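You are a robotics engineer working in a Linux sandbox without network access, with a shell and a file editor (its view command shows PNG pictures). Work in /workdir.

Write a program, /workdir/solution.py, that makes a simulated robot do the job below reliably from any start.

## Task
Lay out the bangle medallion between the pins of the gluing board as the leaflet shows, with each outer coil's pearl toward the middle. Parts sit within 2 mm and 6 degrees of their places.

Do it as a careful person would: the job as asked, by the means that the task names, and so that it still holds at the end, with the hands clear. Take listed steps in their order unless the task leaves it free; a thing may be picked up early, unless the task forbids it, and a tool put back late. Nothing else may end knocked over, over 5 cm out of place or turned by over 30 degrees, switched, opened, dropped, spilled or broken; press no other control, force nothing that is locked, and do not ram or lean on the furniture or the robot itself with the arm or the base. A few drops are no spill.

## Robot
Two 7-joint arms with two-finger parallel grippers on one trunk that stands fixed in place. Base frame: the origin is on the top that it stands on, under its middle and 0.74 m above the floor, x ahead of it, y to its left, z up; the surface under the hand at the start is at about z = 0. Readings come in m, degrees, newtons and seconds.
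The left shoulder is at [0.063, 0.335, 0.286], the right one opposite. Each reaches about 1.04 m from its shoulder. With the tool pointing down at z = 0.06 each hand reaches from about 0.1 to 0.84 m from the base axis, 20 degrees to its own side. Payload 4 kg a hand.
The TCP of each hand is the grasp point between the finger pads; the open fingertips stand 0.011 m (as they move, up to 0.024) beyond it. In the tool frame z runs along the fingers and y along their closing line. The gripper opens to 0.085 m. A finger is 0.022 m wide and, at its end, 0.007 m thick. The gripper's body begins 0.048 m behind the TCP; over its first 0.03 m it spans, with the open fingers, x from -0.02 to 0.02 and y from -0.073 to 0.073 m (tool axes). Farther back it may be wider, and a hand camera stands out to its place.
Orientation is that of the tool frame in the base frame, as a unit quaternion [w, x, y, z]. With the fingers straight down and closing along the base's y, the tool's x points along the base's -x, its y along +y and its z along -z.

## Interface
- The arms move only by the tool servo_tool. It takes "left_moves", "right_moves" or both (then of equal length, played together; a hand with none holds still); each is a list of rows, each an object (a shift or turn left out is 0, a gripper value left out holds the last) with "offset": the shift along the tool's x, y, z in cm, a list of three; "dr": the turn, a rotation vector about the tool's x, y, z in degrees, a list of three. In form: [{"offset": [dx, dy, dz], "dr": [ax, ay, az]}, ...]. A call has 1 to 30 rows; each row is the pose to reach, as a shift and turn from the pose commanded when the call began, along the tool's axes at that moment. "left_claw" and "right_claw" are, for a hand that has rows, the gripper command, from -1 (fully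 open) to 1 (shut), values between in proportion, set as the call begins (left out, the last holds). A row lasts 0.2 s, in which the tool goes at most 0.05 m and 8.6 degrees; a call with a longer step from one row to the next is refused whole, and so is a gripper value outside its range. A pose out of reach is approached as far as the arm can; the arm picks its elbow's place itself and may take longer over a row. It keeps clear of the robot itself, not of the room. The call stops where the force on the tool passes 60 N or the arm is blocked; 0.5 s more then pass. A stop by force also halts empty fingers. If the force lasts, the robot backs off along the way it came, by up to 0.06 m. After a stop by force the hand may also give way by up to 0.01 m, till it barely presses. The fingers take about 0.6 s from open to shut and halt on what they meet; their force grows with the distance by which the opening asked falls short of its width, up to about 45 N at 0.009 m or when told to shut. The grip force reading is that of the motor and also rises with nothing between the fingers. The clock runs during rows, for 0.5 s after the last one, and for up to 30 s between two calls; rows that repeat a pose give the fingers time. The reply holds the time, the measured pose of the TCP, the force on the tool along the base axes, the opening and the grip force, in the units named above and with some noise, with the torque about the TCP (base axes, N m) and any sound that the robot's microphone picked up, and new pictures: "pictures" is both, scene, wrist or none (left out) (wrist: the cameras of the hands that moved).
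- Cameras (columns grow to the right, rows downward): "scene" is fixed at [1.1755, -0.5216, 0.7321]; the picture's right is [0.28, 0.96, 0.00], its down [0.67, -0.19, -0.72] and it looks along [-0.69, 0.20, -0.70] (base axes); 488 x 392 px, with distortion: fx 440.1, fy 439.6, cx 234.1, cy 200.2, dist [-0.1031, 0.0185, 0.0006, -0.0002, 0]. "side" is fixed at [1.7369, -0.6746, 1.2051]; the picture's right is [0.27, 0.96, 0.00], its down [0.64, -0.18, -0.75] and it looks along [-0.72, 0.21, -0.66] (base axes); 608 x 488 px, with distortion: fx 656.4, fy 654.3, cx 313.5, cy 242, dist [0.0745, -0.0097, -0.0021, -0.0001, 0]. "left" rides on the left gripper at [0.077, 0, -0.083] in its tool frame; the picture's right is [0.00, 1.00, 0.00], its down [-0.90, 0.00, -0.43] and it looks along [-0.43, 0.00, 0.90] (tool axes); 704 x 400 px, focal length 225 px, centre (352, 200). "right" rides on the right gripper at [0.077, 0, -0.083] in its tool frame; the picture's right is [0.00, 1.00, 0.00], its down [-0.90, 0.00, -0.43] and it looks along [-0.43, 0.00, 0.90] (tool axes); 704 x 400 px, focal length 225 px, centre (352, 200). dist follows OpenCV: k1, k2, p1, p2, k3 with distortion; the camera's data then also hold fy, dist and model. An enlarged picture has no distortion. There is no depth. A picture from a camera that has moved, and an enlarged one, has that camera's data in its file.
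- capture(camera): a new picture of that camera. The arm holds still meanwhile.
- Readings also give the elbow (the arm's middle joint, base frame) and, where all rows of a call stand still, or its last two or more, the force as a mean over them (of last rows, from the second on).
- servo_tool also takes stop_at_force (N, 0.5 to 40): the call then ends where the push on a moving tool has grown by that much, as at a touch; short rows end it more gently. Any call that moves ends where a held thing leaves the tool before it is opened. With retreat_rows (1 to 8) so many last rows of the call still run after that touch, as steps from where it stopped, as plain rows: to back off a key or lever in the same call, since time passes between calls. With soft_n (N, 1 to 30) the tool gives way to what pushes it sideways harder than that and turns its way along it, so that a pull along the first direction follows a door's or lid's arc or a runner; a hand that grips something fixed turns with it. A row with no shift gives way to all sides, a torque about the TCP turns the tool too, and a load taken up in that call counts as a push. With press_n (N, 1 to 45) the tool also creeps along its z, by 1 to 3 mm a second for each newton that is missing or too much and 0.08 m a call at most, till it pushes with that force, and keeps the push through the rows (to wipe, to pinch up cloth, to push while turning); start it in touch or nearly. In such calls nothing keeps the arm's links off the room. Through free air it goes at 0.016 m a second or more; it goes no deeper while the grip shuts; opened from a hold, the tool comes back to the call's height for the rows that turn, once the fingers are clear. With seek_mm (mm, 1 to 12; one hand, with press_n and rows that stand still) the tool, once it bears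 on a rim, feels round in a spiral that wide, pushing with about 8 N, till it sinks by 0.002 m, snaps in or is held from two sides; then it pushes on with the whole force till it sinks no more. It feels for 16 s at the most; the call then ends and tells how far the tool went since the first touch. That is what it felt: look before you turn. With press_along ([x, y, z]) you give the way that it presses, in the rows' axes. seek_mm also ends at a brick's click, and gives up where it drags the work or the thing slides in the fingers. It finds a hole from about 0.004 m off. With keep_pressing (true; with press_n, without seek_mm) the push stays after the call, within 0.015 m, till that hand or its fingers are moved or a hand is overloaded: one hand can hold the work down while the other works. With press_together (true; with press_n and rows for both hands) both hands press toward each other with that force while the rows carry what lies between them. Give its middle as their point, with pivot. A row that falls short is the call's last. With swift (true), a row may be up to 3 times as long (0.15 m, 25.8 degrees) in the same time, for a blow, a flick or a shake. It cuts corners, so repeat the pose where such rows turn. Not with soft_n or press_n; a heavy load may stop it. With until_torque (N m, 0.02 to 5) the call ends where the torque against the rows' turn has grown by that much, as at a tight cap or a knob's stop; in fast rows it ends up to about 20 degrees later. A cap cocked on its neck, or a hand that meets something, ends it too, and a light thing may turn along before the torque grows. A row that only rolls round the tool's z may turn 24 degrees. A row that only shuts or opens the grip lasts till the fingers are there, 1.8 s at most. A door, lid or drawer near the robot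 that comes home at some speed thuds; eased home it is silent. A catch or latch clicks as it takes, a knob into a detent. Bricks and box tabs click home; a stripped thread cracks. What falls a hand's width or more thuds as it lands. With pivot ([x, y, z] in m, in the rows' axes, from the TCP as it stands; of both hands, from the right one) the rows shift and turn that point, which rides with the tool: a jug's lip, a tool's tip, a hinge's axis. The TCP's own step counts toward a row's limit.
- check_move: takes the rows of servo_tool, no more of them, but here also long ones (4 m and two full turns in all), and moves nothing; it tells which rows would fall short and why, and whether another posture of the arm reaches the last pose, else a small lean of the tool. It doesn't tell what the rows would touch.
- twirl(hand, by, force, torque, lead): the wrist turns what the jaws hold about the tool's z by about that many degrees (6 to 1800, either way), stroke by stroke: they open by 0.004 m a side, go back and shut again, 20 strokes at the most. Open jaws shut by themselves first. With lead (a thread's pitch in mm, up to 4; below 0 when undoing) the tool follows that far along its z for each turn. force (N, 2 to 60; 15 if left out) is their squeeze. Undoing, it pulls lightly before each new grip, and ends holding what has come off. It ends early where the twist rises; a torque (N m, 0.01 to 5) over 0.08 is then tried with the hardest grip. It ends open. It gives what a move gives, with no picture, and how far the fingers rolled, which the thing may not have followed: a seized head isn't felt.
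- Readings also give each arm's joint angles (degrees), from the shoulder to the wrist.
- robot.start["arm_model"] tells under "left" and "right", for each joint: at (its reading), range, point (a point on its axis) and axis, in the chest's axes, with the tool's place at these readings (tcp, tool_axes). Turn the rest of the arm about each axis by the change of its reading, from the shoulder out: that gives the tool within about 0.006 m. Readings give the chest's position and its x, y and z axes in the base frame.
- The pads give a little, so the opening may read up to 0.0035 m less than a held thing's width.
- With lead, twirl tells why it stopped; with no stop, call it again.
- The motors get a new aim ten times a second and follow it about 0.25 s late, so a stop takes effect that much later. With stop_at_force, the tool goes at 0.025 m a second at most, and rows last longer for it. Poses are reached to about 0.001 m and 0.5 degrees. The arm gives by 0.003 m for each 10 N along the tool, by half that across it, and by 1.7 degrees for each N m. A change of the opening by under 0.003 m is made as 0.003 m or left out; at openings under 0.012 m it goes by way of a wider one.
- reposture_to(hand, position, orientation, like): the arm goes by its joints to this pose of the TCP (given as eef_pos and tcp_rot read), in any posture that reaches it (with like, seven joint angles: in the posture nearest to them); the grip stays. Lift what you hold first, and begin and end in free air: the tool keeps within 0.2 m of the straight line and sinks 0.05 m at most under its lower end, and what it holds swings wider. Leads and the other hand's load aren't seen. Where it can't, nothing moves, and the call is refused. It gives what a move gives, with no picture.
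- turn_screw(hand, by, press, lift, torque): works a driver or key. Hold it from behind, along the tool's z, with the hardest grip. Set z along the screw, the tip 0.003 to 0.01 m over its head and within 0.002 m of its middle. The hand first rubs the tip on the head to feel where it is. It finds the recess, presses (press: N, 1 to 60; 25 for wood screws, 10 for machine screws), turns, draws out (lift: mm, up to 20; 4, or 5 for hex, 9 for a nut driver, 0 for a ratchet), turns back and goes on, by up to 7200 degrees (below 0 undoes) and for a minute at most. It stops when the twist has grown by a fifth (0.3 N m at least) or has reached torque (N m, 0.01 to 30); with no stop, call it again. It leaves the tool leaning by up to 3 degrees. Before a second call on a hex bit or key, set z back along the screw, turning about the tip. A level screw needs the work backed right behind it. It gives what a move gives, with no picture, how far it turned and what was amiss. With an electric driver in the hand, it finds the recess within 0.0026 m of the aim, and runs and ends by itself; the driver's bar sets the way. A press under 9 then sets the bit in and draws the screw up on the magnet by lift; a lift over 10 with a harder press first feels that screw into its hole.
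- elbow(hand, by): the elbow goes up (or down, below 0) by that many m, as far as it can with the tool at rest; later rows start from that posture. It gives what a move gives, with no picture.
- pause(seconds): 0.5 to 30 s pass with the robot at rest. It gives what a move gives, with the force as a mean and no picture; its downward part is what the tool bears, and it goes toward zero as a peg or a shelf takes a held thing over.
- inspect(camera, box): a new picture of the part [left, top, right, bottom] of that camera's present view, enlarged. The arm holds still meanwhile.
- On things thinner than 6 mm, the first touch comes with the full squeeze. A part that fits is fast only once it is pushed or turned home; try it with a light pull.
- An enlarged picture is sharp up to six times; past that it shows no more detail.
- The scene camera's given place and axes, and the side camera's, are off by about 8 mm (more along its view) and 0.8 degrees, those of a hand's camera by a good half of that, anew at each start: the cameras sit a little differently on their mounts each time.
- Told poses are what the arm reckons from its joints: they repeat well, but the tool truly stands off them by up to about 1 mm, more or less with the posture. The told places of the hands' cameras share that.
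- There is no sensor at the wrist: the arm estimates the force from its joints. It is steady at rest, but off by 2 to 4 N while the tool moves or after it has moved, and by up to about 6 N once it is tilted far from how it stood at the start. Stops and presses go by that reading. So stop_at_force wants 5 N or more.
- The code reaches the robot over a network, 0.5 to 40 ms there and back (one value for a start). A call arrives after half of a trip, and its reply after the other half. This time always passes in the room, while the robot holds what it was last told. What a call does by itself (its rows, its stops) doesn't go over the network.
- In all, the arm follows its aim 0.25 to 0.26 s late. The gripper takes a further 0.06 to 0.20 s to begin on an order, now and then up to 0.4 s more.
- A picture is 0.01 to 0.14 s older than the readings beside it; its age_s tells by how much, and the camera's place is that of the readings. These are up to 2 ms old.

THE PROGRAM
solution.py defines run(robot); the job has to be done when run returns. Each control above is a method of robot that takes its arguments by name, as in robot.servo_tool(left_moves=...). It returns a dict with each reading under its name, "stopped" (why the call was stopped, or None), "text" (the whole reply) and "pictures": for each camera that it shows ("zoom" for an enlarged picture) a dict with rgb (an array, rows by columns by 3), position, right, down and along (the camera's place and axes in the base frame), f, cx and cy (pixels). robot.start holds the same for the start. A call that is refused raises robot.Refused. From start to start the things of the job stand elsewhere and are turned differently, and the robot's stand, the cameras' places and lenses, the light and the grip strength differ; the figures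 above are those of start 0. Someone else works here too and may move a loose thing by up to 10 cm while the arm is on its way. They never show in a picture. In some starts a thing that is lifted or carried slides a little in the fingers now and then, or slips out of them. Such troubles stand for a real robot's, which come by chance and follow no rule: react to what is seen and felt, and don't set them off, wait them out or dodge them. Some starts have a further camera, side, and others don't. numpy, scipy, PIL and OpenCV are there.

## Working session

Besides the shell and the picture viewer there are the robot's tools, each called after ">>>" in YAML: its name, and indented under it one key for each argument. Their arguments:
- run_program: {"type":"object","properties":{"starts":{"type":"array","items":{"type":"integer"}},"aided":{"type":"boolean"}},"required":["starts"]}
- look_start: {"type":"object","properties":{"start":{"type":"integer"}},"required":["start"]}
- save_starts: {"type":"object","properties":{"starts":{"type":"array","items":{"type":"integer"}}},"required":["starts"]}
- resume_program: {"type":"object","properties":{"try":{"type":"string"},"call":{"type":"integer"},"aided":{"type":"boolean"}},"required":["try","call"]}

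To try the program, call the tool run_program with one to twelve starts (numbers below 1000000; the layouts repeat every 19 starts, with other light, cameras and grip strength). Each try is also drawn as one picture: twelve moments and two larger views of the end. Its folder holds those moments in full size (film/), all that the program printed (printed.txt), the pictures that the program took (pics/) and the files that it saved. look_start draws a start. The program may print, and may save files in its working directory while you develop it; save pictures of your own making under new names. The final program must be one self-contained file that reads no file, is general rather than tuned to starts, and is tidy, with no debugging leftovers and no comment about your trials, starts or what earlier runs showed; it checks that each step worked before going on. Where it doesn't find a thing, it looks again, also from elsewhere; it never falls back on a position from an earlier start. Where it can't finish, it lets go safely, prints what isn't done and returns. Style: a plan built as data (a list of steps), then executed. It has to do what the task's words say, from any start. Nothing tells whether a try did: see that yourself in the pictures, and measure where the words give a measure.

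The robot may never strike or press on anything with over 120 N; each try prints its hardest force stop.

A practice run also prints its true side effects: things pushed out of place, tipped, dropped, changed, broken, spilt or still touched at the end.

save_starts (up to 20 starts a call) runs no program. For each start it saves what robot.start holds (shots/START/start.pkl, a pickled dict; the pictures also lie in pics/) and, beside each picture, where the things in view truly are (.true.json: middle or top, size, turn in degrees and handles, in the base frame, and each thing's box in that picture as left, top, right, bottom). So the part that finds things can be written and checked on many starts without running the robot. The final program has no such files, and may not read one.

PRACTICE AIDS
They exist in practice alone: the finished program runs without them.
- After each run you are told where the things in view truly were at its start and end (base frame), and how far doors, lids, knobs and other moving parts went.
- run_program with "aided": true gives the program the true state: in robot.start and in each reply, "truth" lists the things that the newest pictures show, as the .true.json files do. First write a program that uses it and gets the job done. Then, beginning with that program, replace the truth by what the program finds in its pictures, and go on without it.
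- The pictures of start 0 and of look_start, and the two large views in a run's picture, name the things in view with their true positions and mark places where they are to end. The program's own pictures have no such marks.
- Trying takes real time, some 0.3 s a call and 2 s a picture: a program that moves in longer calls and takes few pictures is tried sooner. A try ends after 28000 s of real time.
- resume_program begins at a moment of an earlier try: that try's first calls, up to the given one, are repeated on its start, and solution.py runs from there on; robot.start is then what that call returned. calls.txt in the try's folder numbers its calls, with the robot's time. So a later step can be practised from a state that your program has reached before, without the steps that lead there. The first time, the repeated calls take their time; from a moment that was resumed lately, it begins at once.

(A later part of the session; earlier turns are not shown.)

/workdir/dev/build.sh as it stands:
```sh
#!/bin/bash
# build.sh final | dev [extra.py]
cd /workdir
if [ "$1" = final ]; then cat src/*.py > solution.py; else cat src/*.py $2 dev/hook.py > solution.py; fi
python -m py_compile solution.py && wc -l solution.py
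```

```bash
cd /workdir && sed -n 250,480p src/80_job.py; cat dev/hook.py; cat dev/tr.sh
```

```text
        """A loose part of this kind near a frame, at whatever height and lean it lies; or None."""
        guesses = [level([*origin(near)[:2], height]) for height in kind.levels]
        guesses = [near] + [guess for guess in guesses if self.may_lie(guess)]
        if kind is COIL:
            guesses += list(guesses[-1] @ TUMBLES)
        best = None
        for guess in guesses:
            found = locate(view, kind, guess, doubt)
            if found and self.is_new(kind, found.frame, 3) and (best is None or found.count > best.count):
                best = found
                if best.share > 0.93:
                    break
        return best and Part(kind, best.frame, traced=True)

    def find(self, kind):
        """A loose part of this kind, seen from close by."""
        for surveys in range(4):
            if surveys:
                self.survey()
            for hint in [part for part in self.loose if part.kind is kind][:None if surveys else 1]:
                view = self.look_down_at(hint.frame, kind.radius + 22)
                self.loose.remove(hint)
                part = self.make_out(view, kind, hint.frame, 14)
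                if part:
                    self.note(part, view)
                    return part
                if surveys:
                    self.mistaken.append(hint)
        self.mistaken = []
        raise Setback(f"no loose {kind.name} is in sight")

    def behold(self, kind, frame):
        """The part at about that frame, seen from where the hand is; or None."""
        return locate(self.arm.look(origin(frame @ pose(kind.waist * Z)), kind.radius + 8), kind, frame)

    def pick(self, step, part):
        arm, kind = self.arm, part.kind
        for _ in range(3):
            grip, planned = self.choose_grip(step, part), part.frame
            self.travel(self.hover(grip), opening=kind.width + APPROACH_ROOM)
            found = self.behold(kind, planned)
            if not found:
                raise Setback("it is no longer where it was")
            part.frame = grounded(kind, steadied(found.frame, planned))
            if length(origin(part.frame - planned)) < 2.5 and length(turn_of(inverse(planned) @ part.frame)) < 5:
                break
        self.grips.append(pose(origin(part.frame - planned)) @ grip)
        if not arm.lower(self.grips[-1]):
            raise Setback("the fingers met something")
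        arm.set_opening(kind.width - kind.squeeze)
        if not arm.holds:
            raise Setback("the fingers closed on nothing")
        self.held = Part(kind, inverse(arm.tool) @ part.frame)
        self.loose.remove(part)
        arm.move(self.hover(arm.aim), pace=10)

    def check_hold(self):
        """See how the part sits in the fingers now."""
        frame = self.arm.tool @ self.held.frame
        found = self.behold(self.held.kind, frame) if self.arm.holds else None
        if not found:
            raise Setback("it isn't to be seen in the fingers")
        self.held.frame = inverse(self.arm.tool) @ steadied(found.frame, frame)

    def check_board(self, step):
        """Measure the board's place about a seat anew, in this posture of the arm."""
        view = self.arm.look(apply(self.board, [0.7 * origin(step.seat)])[0], 85)
        curves = board_curves(view, self.board, [other.seat for other in self.laid])
        found = fit([view], curves, self.board, (1.5, 0.7, 0.15, 0.7), (2.5, 1.5, 1, 0.7))
        if found.share < 0.3:
            raise Setback("the board isn't where it was")
        self.board = level(origin(found.frame), yaw_of(found.frame))

    def place(self, step):
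        arm = self.arm
        self.travel(self.hover(self.choose_release(step)))
        self.check_board(step)
        for _ in range(5):
            self.check_hold()
            goal = self.choose_release(step)
            height, turn = origin(arm.tool - goal)[2], length(turn_of(inverse(goal) @ arm.tool))
            if height < 1.5 and apart(arm.tool, goal) < 1.5 and turn < 2 and arm.settle(goal):
                break
            if height < 7:
                arm.move(raised(arm.aim, 10 - height), pace=10)
            arm.move(raised(goal, 10), pace=10)
            arm.settle(raised(goal, 10))
            if not arm.lower(goal):
                arm.move(raised(arm.tool, 8), pace=10)
        else:
            raise Setback("it doesn't go down between the pins")
        self.let_go()

    def let_go(self):
        self.arm.set_opening(self.held.kind.width + RELEASE_ROOM)
        self.held = None
        self.arm.move(self.hover(self.arm.aim), pace=8)

    def free_bangle(self, step):
        """Push a bangle that has caught on a coil toward its low side, from within, so that it falls into place."""
        arm, opening = self.arm, 38.0
        self.travel(tool_pose(origin(self.board) + 65 * Z, self.outward() + 180), opening=opening)
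        self.check_board(step)
        seat = self.board @ step.seat
        found = self.behold(BANGLE, raised(seat, 3))
        if not found:
            raise Setback("it is no longer where it was")
        downhill = bearing(origin(seat - found.frame) + 25 * found.frame[:3, 2])
        slack = np.sqrt(BANGLE_BORE ** 2 - (arm.opening / 2 + 7) ** 2) - PAD_HALF
        tips = origin(found.frame)[2] - (PAD_HALF + slack) * np.tan(np.radians(lean_of(found.frame)))
        height = max(tips + 0.5, origin(seat)[2] + 1.2) + fingertip(opening)
        tools = tool_pose([*origin(found.frame)[:2], height], downhill + np.array([0, 180]))
        inside = tools[arm.strain(tools).argmin()]
        self.travel(self.hover(inside))
        arm.lower(inside)
        if origin(arm.tool - inside)[2] < 2:
            pushed = pose((origin(seat - inside) + (slack + 0.4) * toward(downhill)) * [1, 1, 0]) @ inside
            arm.follow(arm.path(arm.aim, pushed, 1.5), stop_at_force=6)
            arm.move(pose(origin(seat - inside) * [1, 1, 0]) @ inside, pace=3)
        arm.move(self.hover(arm.aim), pace=8)

    def verify(self, step, play, turn):
        """Look whether the part lies on its seat, if need be from a second side; if not, it counts as loose."""
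        kind = step.kind
        found = self.behold(kind, self.board @ step.seat)
        if not (found and seated(step, self.board @ step.seat, found.frame, play, turn)):
            view = self.look_down_at(self.board @ step.seat, kind.radius + 22)
            self.check_board(step)
            self.laid.remove(step)
            part = self.make_out(view, kind, self.board @ step.seat, 12)
            if not (part and seated(step, self.board @ step.seat, part.frame, play, turn)):
                self.loose.insert(0, part or Part(kind, self.board @ step.seat, traced=True))
                raise Setback("it doesn't lie on its seat")
            self.laid.append(step)

    def recover(self):
        """Get the hand up and empty after a setback."""
        arm, held = self.arm, self.held
        if held and not arm.holds:
            self.held = None
            below = level(origin(arm.tool @ held.frame) * [1, 1, 0])
            self.loose.insert(0, Part(held.kind, raised(below, 0 if self.may_lie(below) else BOARD_HEIGHT), traced=True))
        arm.move(self.hover(arm.aim), pace=10)
        if self.held:
            self.travel(self.hover(self.grips[-1]))
            arm.lower(raised(self.grips[-1], 0.5))
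            self.loose.insert(0, Part(held.kind, arm.tool @ held.frame, traced=True))
            self.let_go()

    def work(self, step):
        """Carry out a step, starting it afresh after each setback."""
        self.grips = []
        for attempt in range(ATTEMPTS):
            try:
                if attempt:
                    self.recover()
                if attempt > 1:
                    self.look_over_board()
                    self.survey()
                part = self.find(step.kind)
                if step.kind is BANGLE and apart(part.frame, self.board) < 3:
                    self.free_bangle(step)
                    self.loose.remove(part)
                else:
                    self.pick(step, part)
                    self.place(step)
                self.laid.append(step)
                self.check_board(step)
                return self.verify(step, *((step.play, 3.5) if attempt < 2 else TOLERANCE))
            except (Setback, self.robot.Refused) as setback:
                print(f"{step.name}: {setback}.")
        raise Setback(f"the {step.name} can't be laid")

    def review(self):
        """Look over the finished work; what isn't on its seat is taken off the list of laid parts."""
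        self.look_over_board()
        for step in PLAN:
            try:
                if not step.covered:
                    self.verify(step, *TOLERANCE)
            except Setback as setback:
                print(f"{step.name}: {setback}.")

    def retire(self):
        """Let go of what is held and take the hand clear of the work."""
        try:
            self.recover()
            self.travel(tool_pose([*origin(self.board)[:2], 200], self.outward() + 180), opening=WIDEST)
        except (Setback, self.robot.Refused) as setback:
            print(f"The hand can't be taken clear: {setback}.")


def steadied(frame, earlier):
    """A part's new frame, its turn averaged with the earlier one where the change is within what pictures can tell."""
    turn = yaw_of(inverse(earlier) @ frame)
    return frame @ about(Z, -turn / 2) if abs(turn) < 4.5 else frame


def grounded(kind, frame):
    """A part's frame, brought nearly to the height that it must have if it lies flat at one of its levels."""
    misses = origin(frame)[2] - np.array(kind.levels)
    miss = misses[np.abs(misses).argmin()]
    return raised(frame, -0.7 * miss) if abs(miss) < 2 and lean_of(frame) < 3 else frame


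def seated(step, seat, frame, play, turn):
    """Whether a part lies on its seat, within that play and that turn."""
    miss = inverse(seat) @ frame
    return (apart(seat, frame) < play and -1.6 < origin(miss)[2] < 2.2
            and max(lean_of(miss), abs(yaw_of(miss)) * step.keyed) < turn)


def run(robot):
    job = Job(robot)
    try:
        job.prepare()
        for _ in range(3):
            for step in PLAN:
                if step not in job.laid:
                    job.work(step)
            job.review()
            if len(job.laid) == len(PLAN):
                break
    except (Setback, robot.Refused) as setback:
        print(f"Stopping: {setback}.")
    job.retire()
    missing = [step.name for step in PLAN if step not in job.laid]
    print(f"Not done: {', '.join(missing)}." if missing else "The medallion is laid out.")


# ---- development hooks (not part of the final program)
import pickle as _pickle, time as _time, sys as _sys, traceback as _tb
_LOG=[]; _TXT=[]; _J=[None]; _STEP=['']; _TRUTH=[None]; _QUIET=[0]; _SETTLE=[]
_NAMES={'centre piece':'pink centre piece','coil':'pearl coil','bangle':'thin bangle','pearl':'loose pearl','hanging ring':'hanging ring','pompom':'tight pompom'}
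class _Proxy:
    def __init__(s,r): s._r=r; s.n=0
    def __getattr__(s,k):
        f=getattr(s._r,k)
        if k in ('servo_tool','inspect','capture'):
            def g(**kw):
                s.n+=1; r=f(**kw)
                if k!='servo_tool': _TRUTH[0]=r.get('truth')
                return r
            return g
        return f
def _say(*a): _TXT.append(' '.join(str(x) for x in a))
def _six(T): return np.r_[origin(T),turn_of(T)].round(2)
def _hd(a,T): return 'p%s h%.0f tw%.0f lean%.0f wr%.0f'%(origin(T).round(1),wrapped(heading_of(T)),a.twist_of(T),lean_of(T),length(a.wrist_of(T)))
def _things():
    t=_TRUTH[0]
    return (t.get('things',[]) if isinstance(t,dict) else t) or []
def _vs(kind,fr):
    c=[t for t in _things() if t['name']==_NAMES[kind.name] or (kind is PEARL and 'pearl' in t['name'] and 'coil' not in t['name'] and 'stand' not in t['name'])]
    if not c: return ''
    t=min(c,key=lambda t:length(1000*np.array(t['centre'])-origin(fr)))
    return 'TRUTH d%s z%.0f'%((origin(fr)[:2]-1000*np.array(t['centre'][:2])).round(1),origin(fr)[2]-1000*t['foot_top_z'][0])+(' dyaw %.1f'%wrapped(yaw_of(fr)-180-t['yaw']) if kind is COIL else '')+(' tilt %s'%t['tilt'] if t['tilt'] else '')
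_look=Arm.look
def _logged(self,centre=None,radius=0.0):
    v=_look(self,centre,radius); f=_sys._getframe(1); j=_J[0]
    if f.f_code.co_name=='behold': f=f.f_back
    v.index=len(_LOG)
    _LOG.append(dict(tag=f.f_code.co_name,step=_STEP[0],told=v.told,focal=v.focal,middle=v.middle,mount=v.mount,cast=self.cast,png=cv2.imencode('.jpg',v.rgb,[1,90])[1],tool=self.tool,opening=self.opening,centre=centre,side=self.side,time=self.reply['time'],q=self.reading('joint angles'),board=j and j.board,fits=[],held=j and j.held and j.held.frame,truth=_things()))
    _say('  view',v.index,f.f_code.co_name,'c%d t%.0f'%(self.robot.n,self.reply['time']),_hd(self,self.tool),'q',self.reading('joint angles').round().astype(int),'F',self.reading('wrist_force'),'op %.1f/%.0f'%(self.opening,self.reading('gripper_force')))
    return v
Arm.look=_logged
_locate=locate
def locate(view,kind,guess,*a,**k):
    r=_locate(view,kind,guess,*a,**k)
    _LOG[view.index]['fits'].append(dict(kind=kind.name,guess=guess,frame=r and r.frame,share=r and r.share))
    if r or not _QUIET[0]: _say('    locate',kind.name,*(('at',origin(r.frame).round(1),'yaw %.1f lean %.1f'%(yaw_of(r.frame),lean_of(r.frame)),'moved',origin(r.frame-guess).round(1),'%.1f'%wrapped(yaw_of(r.frame)-yaw_of(guess)),'share %.2f/%d'%(r.share,r.count),_vs(kind,r.frame)) if r else ('NONE',)))
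    return r
_fit=fit
def fit(*a):
    r=_fit(*a)
    if _sys._getframe(1).f_code.co_name=='check_board': _say('    board',origin(r.frame).round(2),'%.2f'%yaw_of(r.frame),'share %.2f/%d'%(r.share,r.count))
    return r
_refit=refit_board
def refit_board(*a):
    r=_refit(*a); _say('    refit',origin(r.frame).round(2),'%.2f'%yaw_of(r.frame),'share %.2f/%d'%(r.share,r.count)); return r
def _wrap(cls,name,after,quiet=0):
    f=getattr(cls,name)
    def g(self,*a,**k):
        t=_time.process_time(); _QUIET[0]+=quiet
        try: r=f(self,*a,**k)
        except Setback as e: _say('!!',name,e); raise
        finally: _QUIET[0]-=quiet
        after(self,r,a,_time.process_time()-t); return r
    g.__name__=name; setattr(cls,name,g)
_wrap(Job,'choose_grip',lambda j,r,a,t:_say('  grip',_hd(j.arm,r),'held',origin(inverse(r)@a[1].frame).round(1),'cpu %.1f'%t))
_wrap(Job,'make_out',lambda j,r,a,t:_say('    made out',r and _six(r.frame),'cpu %.1f'%t),1)
_wrap(Job,'check_hold',lambda j,r,a,t:_say('    held',origin(j.held.frame).round(1)))
_wrap(Job,'calibrate',lambda j,r,a,t:_say('mount',_six(j.arm.mount),'board',origin(j.board).round(2),'%.2f'%yaw_of(j.board),'cast',j.arm.cast))
_wrap(Job,'survey',lambda j,r,a,t:_say('survey cpu %.1f'%t,' '.join('%s(%d,%d,%d)'%(p.kind.name[:2],*origin(p.frame).round()) for p in j.loose),'leaflet',j.leaflet and (_six(j.leaflet[0]).round(),round(j.leaflet[1])),'rests',len(j.rests)))
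_wrap(Job,'recover',lambda j,r,a,t:_say('  recovered'))
_wrap(Job,'pick',lambda j,r,a,t:_say('    picked op %.1f/%.0f'%(j.arm.opening,j.arm.reading('gripper_force')),origin(j.held.frame).round(1)))
_wrap(Job,'place',lambda j,r,a,t:None)
_wrap(Job,'find',lambda j,r,a,t:None)
_wrap(Arm,'lower',lambda m,r,a,t:_say('    lower',r,'err',origin(m.tool-a[0]).round(1),'F',m.reading('wrist_force')))
_follow=Arm.follow
def _fl(self,poses,opening=None,**o):
    before=self.tool; r=_follow(self,poses,opening,**o)
    _SETTLE.append((before,poses[-1],self.tool,len(poses),_sys._getframe(2).f_code.co_name,self.reading('joint angles')))
    if not r: _say('    STOPPED',self.reply['stopped'],_hd(self,self.tool),'goal',_hd(self,poses[-1]),'q',self.reading('joint angles').round(),'F',self.reading('wrist_force'))
    return r
Arm.follow=_fl
_seated=seated
def seated(step,seat,frame,*al):
    r=_seated(step,seat,frame,*al); m=inverse(seat)@frame; _say('  seated',step.name,r,origin(m).round(1),'lean %.1f'%lean_of(m),'yaw %.1f'%yaw_of(m) if step.keyed else ''); return r
_work=Job.work
def _l(self,step):
    _STEP[0]=step.name; _say('==',step.name); return _work(self,step)
Job.work=_l
_review=Job.review
def _r(self):
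    _STEP[0]='review'; _say('== review'); return _review(self)
Job.review=_r
_init=Job.__init__
def _i(self,*a): _J[0]=self; _init(self,*a)
Job.__init__=_i
_run=run
def run(robot):
    np.set_printoptions(precision=2,suppress=True,linewidth=250)
    t=_time.time(); del _LOG[:],_TXT[:],_SETTLE[:]
    try: _run(_Proxy(robot))
    except Exception: _say(_tb.format_exc()); print(_tb.format_exc()[-600:])
    finally:
        _pickle.dump(_LOG,open('views.pkl','wb')); _pickle.dump(_SETTLE,open('moves.pkl','wb')); open('trace.txt','w').write('\n'.join(_TXT)+'\n'); print('real %.0f s, %d pictures'%(_time.time()-t,len(_LOG)))
#!/bin/bash
# tr.sh run: short trace
grep -v -E '^  view .*(survey|calibrate|seek_board|check_board)|refit|recovered|made out|^    held' /workdir/runs/$1/trace.txt | sed -E 's/ q \[[^]]*\]//; s/ +/ /g; s/\[ /[/g; s/ \]/]/g; s/locate [a-z ]* at/ L/; s/share //; s/TRUTH/T/; s/\. / /g; s/\.\]/]/g; s/look_down_at/down/; s/check_hold/hold/; s/ wr[0-9]+//' | cut -c1-${W:-170}
```

```bash
cd /workdir && dev/build.sh dev && nproc
```

```text
1381 solution.py
2
```

>>> run_program:
  starts: [0,9,6,8]
  aided: true

```text
start 0: the program ran to its end; ended at 546 s after 529 calls; force stops 0; side effects: none; picture: runs/015_start0/film.png
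truly, at the start (base frame, m): pink centre piece middle [0.549, -0.249, 0.006], turned -138.0 degrees; pearl coil middle [0.688, -0.446, 0.005], turned -61.0 degrees; pearl coil middle [0.734, -0.522, 0.005], turned 164.0 degrees; pearl coil middle [0.627, -0.505, 0.005], turned -112.0 degrees; pearl coil middle [0.675, -0.569, 0.005], turned -42.0 degrees; pearl coil middle [0.57, -0.546, 0.005], turned 76.0 degrees; pearl coil middle [0.6, -0.595, 0.005], turned -76.0 degrees; pearl coil middle [0.532, -0.61, 0.005], turned 139.0 degrees; pearl coil middle [0.667, -0.643, 0.005], turned 58.0 degrees; thin bangle middle [0.416, -0.162, 0.018], turned 138.0 degrees; thin bangle middle [0.35, -0.234, 0.018], turned 138.0 degrees; thin bangle middle [0.284, -0.306, 0.018], turned 138.0 degrees; loose pearl middle [0.464, -0.319, 0.017], turned 162.0 degrees; hanging ring middle [0.372, -0.367, 0.004], turned 129.0 degrees; tight pompom middle [0.156, -0.417, 0.017], turned -93.0 degrees; medallion leaflet middle [0.32, -0.633, 0.133], turned 134.0 degrees
truly, at the end (base frame, m): pink centre piece middle [0.497, -0.451, 0.024], turned -160.0 degrees; pearl coil middle [0.531, -0.417, 0.023], turned 46.0 degrees; pearl coil middle [0.462, -0.417, 0.023], turned 134.0 degrees; pearl coil middle [0.497, -0.5, 0.023], turned -88.0 degrees; pearl coil middle [0.496, -0.403, 0.023], turned 91.0 degrees; pearl coil middle [0.461, -0.486, 0.023], turned -137.0 degrees; pearl coil middle [0.546, -0.451, 0.023], turned 2.0 degrees; pearl coil middle [0.531, -0.486, 0.023], turned -46.0 degrees; pearl coil middle [0.447, -0.45, 0.023], turned 180.0 degrees; thin bangle middle [0.496, -0.452, 0.027], turned 100.0 degrees; thin bangle middle [0.496, -0.452, 0.024], turned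 100.0 degrees; thin bangle middle [0.497, -0.452, 0.021], turned 98.0 degrees; loose pearl middle [0.497, -0.451, 0.024], turned 147.0 degrees; hanging ring middle [0.434, -0.514, 0.022], turned 106.0 degrees; tight pompom middle [0.156, -0.417, 0.017], turned -93.0 degrees; gluing board middle [0.496, -0.451, 0.016], turned 135.0 degrees
coil 6: it doesn't lie on its seat.
bangle 1: it can't be set down as it is held.
pompom: the fingers can't get at it.
pompom: the fingers can't get at it.
pompom: the fingers can't get at it.
pompom: the fingers can't get at it.
pompom: the fingers can't get at it.
pompom: the fingers can't get at it.
Stopping: the pompom can't be laid.
Not done: pompom.
real 402 s, 173 pictures

start 9: the program ran to its end; ended at 508 s after 473 calls; force stops 0; side effects: none; picture: runs/015_start9/film.png
truly, at the start (base frame, m): pink centre piece middle [0.471, -0.237, 0.006], turned 37.0 degrees; pearl coil middle [0.711, -0.434, 0.005], turned -64.0 degrees; pearl coil middle [0.686, -0.504, 0.005], turned 141.0 degrees; pearl coil middle [0.619, -0.512, 0.005], turned -134.0 degrees; pearl coil middle [0.653, -0.556, 0.005], turned -34.0 degrees; pearl coil middle [0.565, -0.556, 0.005], turned 80.0 degrees; pearl coil middle [0.623, -0.604, 0.005], turned -85.0 degrees; pearl coil middle [0.488, -0.629, 0.005], turned 146.0 degrees; pearl coil middle [0.589, -0.697, 0.005], turned 4.0 degrees; thin bangle middle [0.391, -0.175, 0.018], turned 136.0 degrees; thin bangle middle [0.323, -0.246, 0.018], turned 136.0 degrees; thin bangle middle [0.255, -0.316, 0.018], turned 136.0 degrees; loose pearl middle [0.39, -0.29, 0.017], turned 123.0 degrees; hanging ring middle [0.179, -0.383, 0.004], turned -114.0 degrees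; tight pompom middle [0.364, -0.393, 0.017], turned 126.0 degrees; medallion leaflet middle [0.278, -0.674, 0.133], turned 128.0 degrees
truly, at the end (base frame, m): pink centre piece middle [0.496, -0.45, 0.024], turned 8.0 degrees; pearl coil middle [0.462, -0.416, 0.024], turned 133.0 degrees; pearl coil middle [0.531, -0.416, 0.023], turned 43.0 degrees; pearl coil middle [0.496, -0.5, 0.023], turned -88.0 degrees; pearl coil middle [0.545, -0.45, 0.023], turned 0.0 degrees; pearl coil middle [0.462, -0.486, 0.023], turned -136.0 degrees; pearl coil middle [0.497, -0.402, 0.023], turned 90.0 degrees; pearl coil middle [0.531, -0.486, 0.023], turned -45.0 degrees; pearl coil middle [0.447, -0.451, 0.023], turned 180.0 degrees; thin bangle middle [0.497, -0.45, 0.027], turned 97.0 degrees; thin bangle middle [0.497, -0.451, 0.021], turned 107.0 degrees; thin bangle middle [0.497, -0.451, 0.024], turned 99.0 degrees; loose pearl middle [0.497, -0.45, 0.024], turned 101.0 degrees; hanging ring middle [0.178, -0.385, 0.004], turned -114.0 degrees; tight pompom middle [0.364, -0.393, 0.017], turned 126.0 degrees; gluing board middle [0.497, -0.451, 0.016], turned 135.0 degrees
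coil 3: it doesn't lie on its seat.
bangle 1: it doesn't lie on its seat.
hanging ring: the board isn't where it was.
hanging ring: the board isn't where it was.
hanging ring: the board's marks can't be made out.
hanging ring: the board's marks can't be made out.
hanging ring: the board's marks can't be made out.
hanging ring: the board's marks can't be made out.
Stopping: the hanging ring can't be laid.
Not done: hanging ring, pompom.
real 358 s, 148 pictures

start 6: the program ran to its end; ended at 452 s after 457 calls; force stops 0; side effects: none; picture: runs/015_start6/film.png
truly, at the start (base frame, m): pink centre piece middle [0.438, -0.384, 0.006], turned 126.0 degrees; pearl coil middle [0.708, -0.509, 0.005], turned -61.0 degrees; pearl coil middle [0.798, -0.505, 0.005], turned -178.0 degrees; pearl coil middle [0.661, -0.56, 0.005], turned -130.0 degrees; pearl coil middle [0.723, -0.575, 0.005], turned -53.0 degrees; pearl coil middle [0.607, -0.605, 0.005], turned 103.0 degrees; pearl coil middle [0.652, -0.654, 0.005], turned -117.0 degrees; pearl coil middle [0.449, -0.65, 0.005], turned 157.0 degrees; pearl coil middle [0.668, -0.713, 0.005], turned 32.0 degrees; thin bangle middle [0.404, -0.232, 0.018], turned 141.0 degrees; thin bangle middle [0.342, -0.308, 0.018], turned 141.0 degrees; thin bangle middle [0.28, -0.384, 0.018], turned 141.0 degrees; hanging ring middle [0.309, -0.479, 0.004], turned -16.0 degrees; tight pompom middle [0.518, -0.689, 0.017], turned 109.0 degrees; medallion leaflet middle [0.248, -0.657, 0.133], turned 139.0 degrees; gluing board middle [0.532, -0.486, 0.016], turned 135.0 degrees
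truly, at the end (base frame, m): pink centre piece middle [0.532, -0.486, 0.024], turned 120.0 degrees; pearl coil middle [0.567, -0.521, 0.023], turned -41.0 degrees; pearl coil middle [0.483, -0.486, 0.023], turned -179.0 degrees; pearl coil middle [0.533, -0.535, 0.023], turned -92.0 degrees; pearl coil middle [0.532, -0.437, 0.023], turned 92.0 degrees; pearl coil middle [0.497, -0.521, 0.023], turned -135.0 degrees; pearl coil middle [0.567, -0.451, 0.023], turned 46.0 degrees; pearl coil middle [0.582, -0.487, 0.023], turned 1.0 degrees; pearl coil middle [0.496, -0.451, 0.023], turned 135.0 degrees; thin bangle middle [0.532, -0.485, 0.027], turned 103.0 degrees; thin bangle middle [0.532, -0.486, 0.021], turned 115.0 degrees; thin bangle middle [0.532, -0.486, 0.024], turned 134.0 degrees; loose pearl middle [0.531, -0.487, 0.024], turned 99.0 degrees; hanging ring middle [0.469, -0.549, 0.022], turned 13.0 degrees; tight pompom middle [0.592, -0.425, 0.035], turned 139.0 degrees; gluing board middle [0.532, -0.486, 0.016], turned 135.0 degrees
bangle 1: it doesn't lie on its seat.
bangle 2: it doesn't lie on its seat.
The medallion is laid out.
real 322 s, 149 pictures

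start 8: the program ran to its end; ended at 558 s after 560 calls; force stops 0; side effects: none; picture: runs/015_start8/film.png
truly, at the start (base frame, m): pink centre piece middle [0.268, 0.479, 0.006], turned -44.0 degrees; pearl coil middle [0.509, 0.628, 0.005], turned 32.0 degrees; pearl coil middle [0.631, 0.688, 0.005], turned -110.0 degrees; pearl coil middle [0.544, 0.562, 0.005], turned -41.0 degrees; pearl coil middle [0.58, 0.602, 0.005], turned 79.0 degrees; pearl coil middle [0.591, 0.526, 0.005], turned 164.0 degrees; pearl coil middle [0.674, 0.616, 0.005], turned 13.0 degrees; pearl coil middle [0.692, 0.46, 0.005], turned -135.0 degrees; pearl coil middle [0.662, 0.532, 0.005], turned 133.0 degrees; thin bangle middle [0.257, 0.343, 0.018], turned -137.0 degrees; thin bangle middle [0.324, 0.271, 0.018], turned -137.0 degrees; thin bangle middle [0.391, 0.2, 0.018], turned -137.0 degrees; hanging ring middle [0.377, 0.608, 0.004], turned 164.0 degrees; tight pompom middle [0.46, 0.278, 0.017], turned 56.0 degrees; gluing board middle [0.487, 0.461, 0.016], turned -135.0 degrees; pearl stand middle [0.415, 0.348, 0.007], turned -127.0 degrees
truly, at the end (base frame, m): pink centre piece middle [0.486, 0.461, 0.024], turned -58.0 degrees; pearl coil middle [0.486, 0.509, 0.024], turned 88.0 degrees; pearl coil middle [0.486, 0.412, 0.023], turned -90.0 degrees; pearl coil middle [0.521, 0.426, 0.023], turned -45.0 degrees; pearl coil middle [0.522, 0.495, 0.023], turned 46.0 degrees; pearl coil middle [0.536, 0.46, 0.023], turned 4.0 degrees; pearl coil middle [0.452, 0.427, 0.023], turned -135.0 degrees; pearl coil middle [0.438, 0.462, 0.024], turned 179.0 degrees; pearl coil middle [0.452, 0.495, 0.024], turned 135.0 degrees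; thin bangle middle [0.486, 0.46, 0.024], turned -121.0 degrees; thin bangle middle [0.487, 0.461, 0.021], turned -93.0 degrees; thin bangle middle [0.486, 0.46, 0.027], turned -99.0 degrees; loose pearl middle [0.486, 0.462, 0.023], turned -112.0 degrees; hanging ring middle [0.55, 0.397, 0.022], turned 65.0 degrees; tight pompom middle [0.425, 0.522, 0.035], turned 86.0 degrees; gluing board middle [0.487, 0.461, 0.016], turned -135.0 degrees
bangle 1: it doesn't lie on its seat.
bangle 1: it doesn't lie on its seat.
bangle 3: it doesn't lie on its seat.
bangle 3: it doesn't lie on its seat.
bangle 3: it doesn't lie on its seat.
The medallion is laid out.
real 409 s, 203 pictures
```

```bash
cd /workdir && ls; for s in 0 9; do echo "#### $s"; grep -E '^==|seated|!!|STOPPED|lower False|^survey' runs/015_start$s/trace.txt | cut -c1-200 | uniq | tail -60; done
```

```text
__pycache__
dev
pics
runs
shots
solution.py
src
start0
#### 0
survey cpu 10.9 co(569,-547,0) pe(462,-319,12) co(627,-507,0) ha(371,-369,0) co(530,-611,0) co(596,-595,0) co(687,-447,0) ce(549,-246,0) co(675,-569,0) co(732,-522,0) ba(284,-307,16) co(666,-644,0) ba
== centre piece
  seated centre piece True [-0.   0.   0.6] lean 0.0 
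== coil 1
  seated coil 1 True [0.  0.2 0.3] lean 0.0 yaw -0.8
== coil 2
  seated coil 2 True [-1.  -0.1  0.4] lean 0.0 yaw 2.2
== coil 3
  seated coil 3 True [-0.3 -0.2  0.6] lean 0.0 yaw -0.5
== coil 4
  seated coil 4 True [-0.7  0.5  0.3] lean 0.0 yaw 1.2
== coil 5
  seated coil 5 True [-0.9  0.2  0.4] lean 0.0 yaw 1.2
== coil 6
  seated coil 6 False [-0.2  0.   0.2] lean 0.0 yaw 5.0
  seated coil 6 False [0.3 0.  0.3] lean 0.0 yaw 4.0
  seated coil 6 True [-0.   0.1  0.3] lean 0.0 yaw 1.7
== coil 7
  seated coil 7 True [ 0.3 -0.1  0.4] lean 0.0 yaw -0.3
== coil 8
  seated coil 8 True [-0.4  0.8  0.6] lean 0.0 yaw 2.0
== bangle 1
!! place it can't be set down as it is held
  seated bangle 1 True [ 0.2  0.5 -0.4] lean 0.0 
== bangle 2
  seated bangle 2 True [1.  0.3 0.1] lean 0.0 
== bangle 3
  seated bangle 3 True [0.7 0.4 0.1] lean 0.0 
== pearl
  seated pearl True [-0.6  0.3  0. ] lean 0.0 
== hanging ring
  seated hanging ring True [-0.2 -0.1 -0.3] lean 0.0 
== pompom
!! choose_grip the fingers can't get at it
!! pick the fingers can't get at it
!! choose_grip the fingers can't get at it
!! pick the fingers can't get at it
survey cpu 0.5 po(156,-417,0) leaflet (array([ 390., -566.,    0.,    0.,    0.,   44.]), 221) rests 0
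!! choose_grip the fingers can't get at it
!! pick the fingers can't get at it
survey cpu 0.5 po(155,-417,0) leaflet (array([ 390., -566.,    0.,    0.,    0.,   44.]), 221) rests 0
!! choose_grip the fingers can't get at it
!! pick the fingers can't get at it
survey cpu 0.5 po(155,-418,0) leaflet (array([ 390., -566.,    0.,    0.,    0.,   44.]), 221) rests 0
!! choose_grip the fingers can't get at it
!! pick the fingers can't get at it
survey cpu 0.5 po(156,-418,0) leaflet (array([ 390., -566.,    0.,    0.,    0.,   44.]), 221) rests 0
!! choose_grip the fingers can't get at it
!! pick the fingers can't get at it
#### 9
survey cpu 11.1 co(565,-561,0) co(620,-514,0) po(364,-394,0) co(487,-633,0) co(651,-559,0) pe(390,-290,12) co(685,-505,0) co(621,-606,0) co(709,-434,0) ce(471,-235,0) co(586,-694,0) ba(322,-246,16) ba
== centre piece
  seated centre piece True [ 0.3 -0.2  0.8] lean 0.0 
== coil 1
  seated coil 1 True [-0.6 -0.3  0.4] lean 0.0 yaw -1.0
== coil 2
  seated coil 2 False [-0.3  1.   0. ] lean 0.0 yaw 1.7
  seated coil 2 True [-0.2  0.6  0.2] lean 0.0 yaw 1.5
== coil 3
  seated coil 3 False [ 0.7 -1.1  0.9] lean 0.0 yaw -0.5
  seated coil 3 False [ 1.2 -0.3  0.1] lean 0.0 yaw -1.0
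  seated coil 3 True [-0.3  0.6  0.2] lean 0.0 yaw 0.0
== coil 4
  seated coil 4 True [-0.2 -0.6  0.1] lean 0.0 yaw 0.0
== coil 5
  seated coil 5 True [-0.1 -0.2  0.5] lean 0.0 yaw -1.5
== coil 6
  seated coil 6 True [-0.8  0.2  0.2] lean 0.0 yaw -0.3
== coil 7
  seated coil 7 True [-0.1 -0.2  1. ] lean 0.0 yaw -1.5
== coil 8
  seated coil 8 True [-0.7  0.1  0.4] lean 0.0 yaw -0.0
== bangle 1
  seated bangle 1 False [-0.3 -1.   5. ] lean 9.6 
  seated bangle 1 False [-0.  -2.3  4.2] lean 0.0 
  seated bangle 1 True [ 0.1 -0.2  0.3] lean 0.0 
== bangle 2
  seated bangle 2 True [-0.6  0.6  0.5] lean 0.0 
== bangle 3
  seated bangle 3 True [-0.4 -0.6  0.2] lean 0.0 
== pearl
  seated pearl True [-0.1 -0.5  0. ] lean 0.0 
== hanging ring
!! place the board isn't where it was
```

```bash
cd /workdir; sed -n '/== hanging ring/,$p' runs/015_start9/trace.txt | cut -c1-220 | head -60
```

```text
== hanging ring
  view 126 look_down_at c399 t407 p[ 175.2 -383.   178.4] h160 tw181 lean20 wr295 q [-83  11 -67 134  10  62 -11] F [ 0.3 -0.4  2.4] op 85.0/0
    locate hanging ring at [ 178.2 -384.2    0.9] yaw 0.0 lean 0.0 moved [-0.5 -0.4  0.9] 0.0 share 0.88/159 TRUTH d[-0.8 -1.2] z1
    locate hanging ring at [ 178.2 -384.2    0.9] yaw 0.0 lean 0.0 moved [-0.5 -0.4  0.9] 0.0 share 0.88/159 TRUTH d[-0.8 -1.2] z1
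    made out [ 178.22 -384.24    0.9     0.      0.      0.  ] cpu 0.9
  grip p[ 179.5 -385.8   26. ] h130 tw167 lean30 wr278 held [10.7 -0.  22.8] cpu 0.1
  view 127 pick c401 t410 p[ 178.6 -386.4   74.2] h130 tw168 lean30 wr286 q [-69  39 -41 136  20  45 -40] F [1.5 0.4 0.6] op 61.2/0
    locate hanging ring at [ 177.5 -384.1    0.1] yaw 0.0 lean 0.0 moved [-0.7  0.1 -0.8] 0.0 share 0.91/164 TRUTH d[-1.5 -1.1] z0
    lower True err [-0.  -0.1 -0.1] F [ 3.3 -0.2  2.1]
    picked op 48.0/18 [10.7 -0.2 22.7]
  view 128 check_board c408 t420 p[ 436.8 -515.4   74.3] h175 tw195 lean30 wr569 q [-42  60 -42  78  36  88 -12] F [3.7 1.7 1.1] op 48.0/18
    board [ 496.25 -451.99   17.67] -134.88 share 0.12/16
!! place the board isn't where it was
    lower True err [ 0.1 -0.1 -0.2] F [2.8 0.  2.2]
  recovered
  view 129 look_down_at c417 t432 p[ 175.5 -382.5  178.9] h140 tw170 lean20 wr294 q [-89   9 -62 134   4  61 -17] F [ 1.2  0.6 -1. ] op 85.0/0
    locate hanging ring at [ 176.2 -384.6   -0. ] yaw 0.3 lean 0.1 moved [-1.5 -0.5 -0.5] 0.0 share 0.88/159 TRUTH d[-0.8  0.4] z-0
    locate hanging ring at [ 176.2 -384.6    0. ] yaw 0.0 lean 0.0 moved [-1.5 -0.5  0. ] 0.0 share 0.88/159 TRUTH d[-0.8  0.4] z0
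    made out [ 176.16 -384.63   -0.02    0.09    0.05    0.26] cpu 0.9
  grip p[ 178.  -383.8   25.1] h-155 tw201 lean30 wr261 held [10.7 -0.  22.8] cpu 0.1
  view 130 pick c419 t435 p[ 177.7 -383.7   74.3] h-155 tw201 lean30 wr267 q [-35  42 -52 140  44  56 -32] F [2.2 0.9 0.5] op 60.8/0
    locate hanging ring at [ 176.9 -385.9    0.3] yaw 0.3 lean 0.1 moved [ 0.8 -1.2  0.3] 0.0 share 1.00/180 TRUTH d[-0.1 -0.9] z0
    lower True err [0.1 0.1 0.1] F [3.2 0.2 1.5]
    picked op 48.0/18 [10.9  0.2 23. ]
  view 131 check_board c430 t448 p[ 435.5 -515.2   73.8] h-177 tw201 lean30 wr563 q [-40  59 -43  80  39  88  -8] F [ 1.7 -1.2  0.8] op 48.0/19
    board [ 497.87 -451.91   18.38] -135.10 share 0.17/25
!! place the board isn't where it was
    lower True err [-0.1  0.2  0.1] F [1.2 0.6 1. ]
  recovered
  view 132 look_down_at c438 t460 p[ 429.4 -450.8   99.3] h-180 tw197 lean0 wr408 q [-54  40 -52 113  42  49 -22] F [ 0.4  2.1 -0.2] op 85.0/0
    refit [ 497.22 -451.6    17.98] -134.98 share 0.41/78
  view 133 seek_board c440 t464 p[ 498.8 -444.1  257.2] h75 tw89 lean0 wr535 q [ -36   26  -33   87   14   71 -103] F [-0.8 -0.7 -1.1] op 85.0/0
  view 134 look_down_at c442 t466 p[ 496.1 -383.6   99.6] h90 tw97 lean0 wr457 q [ -27   36  -30  104   25   46 -105] F [-0.2  0.1  1.4] op 85.0/0
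    refit [ 496.12 -450.83   17.39] -134.98 share 0.44/83
  view 135 seek_board c444 t468 p[ 498.4 -444.6  258.3] h75 tw89 lean0 wr533 q [ -36   26  -32   87   14   71 -103] F [0.4 1.  1. ] op 85.0/0
  recovered
  view 136 look_down_at c447 t472 p[ 495.4 -384.2   99.4] h90 tw96 lean0 wr457 q [ -28   37  -32  104   26   46 -107] F [0.2 0.3 0.8] op 85.0/0
    refit [ 496.23 -451.4    17.89] -135.06 share 0.50/94
  view 137 seek_board c449 t475 p[ 498.8 -445.5  256.9] h75 tw89 lean0 wr534 q [ -37   26  -33   87   14   71 -103] F [ 1.5  0.5 -0.5] op 85.0/0
  view 138 look_down_at c451 t478 p[ 496.  -385.2  100.5] h90 tw97 lean0 wr459 q [ -28   37  -32  104   25   47 -106] F [-0.6  0.6 -0.9] op 85.0/0
    refit [ 496.37 -451.2    17.71] -135.05 share 0.45/86
  view 139 seek_board c453 t481 p[ 498.3 -444.6  257.9] h75 tw89 lean0 wr533 q [ -36   25  -32   88   14   71 -103] F [0.2 1.6 1.6] op 85.0/0
  recovered
  view 140 look_down_at c456 t485 p[ 495.7 -385.7  100.7] h90 tw97 lean0 wr457 q [ -28   37  -32  104   26   46 -106] F [-0.2  0.8  1.4] op 85.0/0
    refit [ 496.47 -451.38   17.42] -135.04 share 0.46/88
  view 141 seek_board c458 t487 p[ 498.4 -445.3  257.9] h75 tw89 lean0 wr535 q [ -36   26  -32   87   14   72 -103] F [ 1.4  1.4 -0.2] op 85.0/0
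  view 142 look_down_at c460 t490 p[ 496.1 -385.5   99.1] h90 tw96 lean0 wr458 q [ -28   37  -31  104   25   46 -106] F [-0.1  1.1 -0.2] op 85.0/0
    refit [ 496.29 -451.     17.71] -135.01 share 0.45/85
  view 143 seek_board c462 t492 p[ 498.3 -444.4  257.3] h75 tw89 lean0 wr535 q [ -37   26  -33   87   14   72 -103] F [-0.3  1.8  0.9] op 85.0/0
  recovered
  view 144 look_down_at c465 t497 p[ 496.1 -386.4  100.7] h90 tw97 lean0 wr457 q [ -29   37  -32  104   26   46 -106] F [-0.2  1.9  0.9] op 85.0/0
    refit [ 496.4  -451.74   18.01] -135.07 share 0.48/92
  view 145 seek_board c467 t499 p[ 497.7 -445.   258.3] h75 tw89 lean0 wr534 q [ -36   26  -32   87   14   72 -103] F [-0.7  0.7  0.4] op 85.0/0
  view 146 look_down_at c469 t501 p[ 495.  -385.7   99.4] h90 tw96 lean0 wr458 q [ -28   37  -31  104   26   47 -106] F [0.6 1.2 0.5] op 85.0/0
    refit [ 496.47 -451.06   17.61] -135.03 share 0.48/92
  view 147 seek_board c471 t503 p[ 497.  -444.7  258.3] h75 tw89 lean0 wr532 q [ -36   25  -32   88   14   71 -103] F [-1.   1.  -0.1] op 85.0/0
  recovered
```

```bash
cd /workdir && cat dev/env.py dev/t18.py dev/show.py; sed -n '/== pompom/,$p' runs/015_start0/trace.txt | cut -c1-220 | head -12
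```

```text
import sys,time,pickle,json,glob
for _f in sorted(glob.glob('/workdir/src/*.py')): exec(compile(open(_f).read(),_f,'exec'))
from ut import load,sheet
np.set_printoptions(precision=2,suppress=True,linewidth=170)
def six(T): return np.r_[origin(T),turn_of(T)]
def overlay(view,curves,frame,col=(0,255,255),im=None):
    im=view.rgb.copy() if im is None else im
    for c in curves:
        P=apply(frame,c.points); P=P+c.swell*unit(np.cross(c.tangents@frame[:3,:3].T,origin(view.camera)-P))
        for u in view.pixels(P): cv2.circle(im,tuple(int(x) for x in np.rint(u*8)),8,col,-1,cv2.LINE_AA,3)
    return im
def views(run,only=None):
    d='/workdir/runs/'+run
    out=[]
    fs=sorted((f for f in glob.glob(d+'/pics/*.png') if not f.split('/')[-1].startswith('000')),key=lambda f:int(f.split('/')[-1].split('_')[0]))
    E=pickle.load(open(d+'/views.pkl','rb'))
    if len(fs)!=len(E): print('pics',len(fs),'views',len(E))
    for n,e in enumerate(E):
        if only and not only(n,e): out.append(None); continue
        t=e['told']; v=View(dict(rgb=cv2.imread(fs[n])[...,::-1] if len(fs)==len(E) else cv2.imdecode(e['png'],1),position=origin(t)/1000,right=t[:3,0],down=t[:3,1],along=t[:3,2],f=e['focal'][0],cx=e['middle'][0],cy=e['middle'][1]),e['mount'],e['cast'])
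        v.e=e; v.tag=e['tag']; out.append(v)
    return out
def truth(s):
    T={}
    for f in sorted(glob.glob(f'/workdir/shots/{s%19}/pics/*.true.json')):
        for t in json.load(open(f))['things']: T[(t['name'],tuple(t['centre']))]=t
    return [(t['name'],1000*np.array(t['centre']),t['yaw']) for t in T.values()]
# offline grip planning
from env import *
import pickle
class R: pass
r=R(); r.start=pickle.load(open('/workdir/shots/1/start.pkl','rb'))
j=Job(r); j.arm=Arm(r,'right'); j.board=level([496.7,-449.6,18],-135)
T=truth(1)
NM={'pink centre piece':CENTRE,'pearl coil':COIL,'thin bangle':BANGLE,'loose pearl':PEARL,'hanging ring':RING,'tight pompom':POMPOM}
for n,c,y in T:
    if n in NM:
        k=NM[n]; j.loose.append(Part(k,level([*c[:2],k.levels[0]],y+180)))
        if k is PEARL: j.stands=[level([*c[:2],0])]
j.loose.append(Part(PEARL,level([469,-291,12]))); j.stands=[level([469,-291,0])]
j.loose.sort(key=lambda p:apart(p.frame,j.board))
for st in PLAN:
    p=next(p for p in j.loose if p.kind is st.kind); t=time.process_time()
    g=j.choose_grip(st,p); j.held=Part(st.kind,inverse(g)@p.frame); j.loose.remove(p); t=time.process_time()-t
    rel=j.choose_release(st); seat=j.board@st.seat
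    print('%-13s'%st.name,'tw %3.0f->%3.0f'%(j.arm.twist_of(g),j.arm.twist_of(rel)),'tilt %.0f'%(-np.degrees(np.arcsin(g[2,0])) ),'held',origin(j.held.frame).round(1),'rel heading vs seat %.0f'%wrapped(heading_of(rel)-yaw_of(seat)),'drop %.1f'%(origin(rel@j.held.frame)[2]-origin(seat)[2]),'cpu %.1f'%t)
    j.held=None; j.laid.append(st)
print(len(hand_skin(30,43)))
from env import *
V=views(sys.argv[1],lambda n,e:n in [int(a.rstrip('o')) for a in sys.argv[2:]]); ims=[];lab=[]
K={k.name:k for k in (CENTRE,COIL,BANGLE,PEARL,RING,POMPOM)}
for a in sys.argv[2:]:
    i=int(a.rstrip('o')); v=V[i]; im=v.rgb
    if a.endswith('o'):
        fs=[f for f in v.e['fits'] if f['frame'] is not None]
        if fs: f=max(fs,key=lambda f:f['share']); im=overlay(v,K[f['kind']].curves,f['frame'])
        elif v.e['fits']: f=v.e['fits'][0]; im=overlay(v,K[f['kind']].curves,f['guess'],(255,0,0))
        else: im=overlay(v,board_curves(v,v.e['board'],[]),v.e['board'])
    ims.append(im); lab.append(f'{i} {v.tag}')
sheet(ims,'a.png',2,lab)
== pompom
  view 131 look_down_at c452 t461 p[ 178.1 -407.9  242.7] h-160 tw209 lean20 wr332 q [-103   20 -108  127   23   81    2] F [0.9 0.8 1.2] op 85.0/0
    locate pompom at [ 155.3 -416.9    0. ] yaw -0.0 lean 0.0 moved [ 0.4 -0.9  0. ] -0.0 share 0.99/71 TRUTH d[-0.7  0.1] z0
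    made out [ 155.27 -416.93    0.02   -0.      0.     -0.  ] cpu 0.1
!! choose_grip the fingers can't get at it
!! pick the fingers can't get at it
  recovered
  view 132 look_down_at c455 t463 p[ 177.6 -408.5  243.5] h-160 tw210 lean20 wr334 q [-102   20 -108  127   23   82    2] F [-1.3  1.3  1.8] op 85.0/0
    locate pompom at [ 155.5 -417.1    0. ] yaw -0.0 lean 0.0 moved [ 0.3 -0.2  0. ] 0.0 share 0.99/71 TRUTH d[-0.5 -0.1] z0
    made out [ 155.54 -417.1     0.04    0.      0.     -0.  ] cpu 0.2
!! choose_grip the fingers can't get at it
!! pick the fingers can't get at it
```

```bash
cd /workdir/dev && python show.py 015_start9 128o 131o 132o 134o
```

```text
(no output)
```

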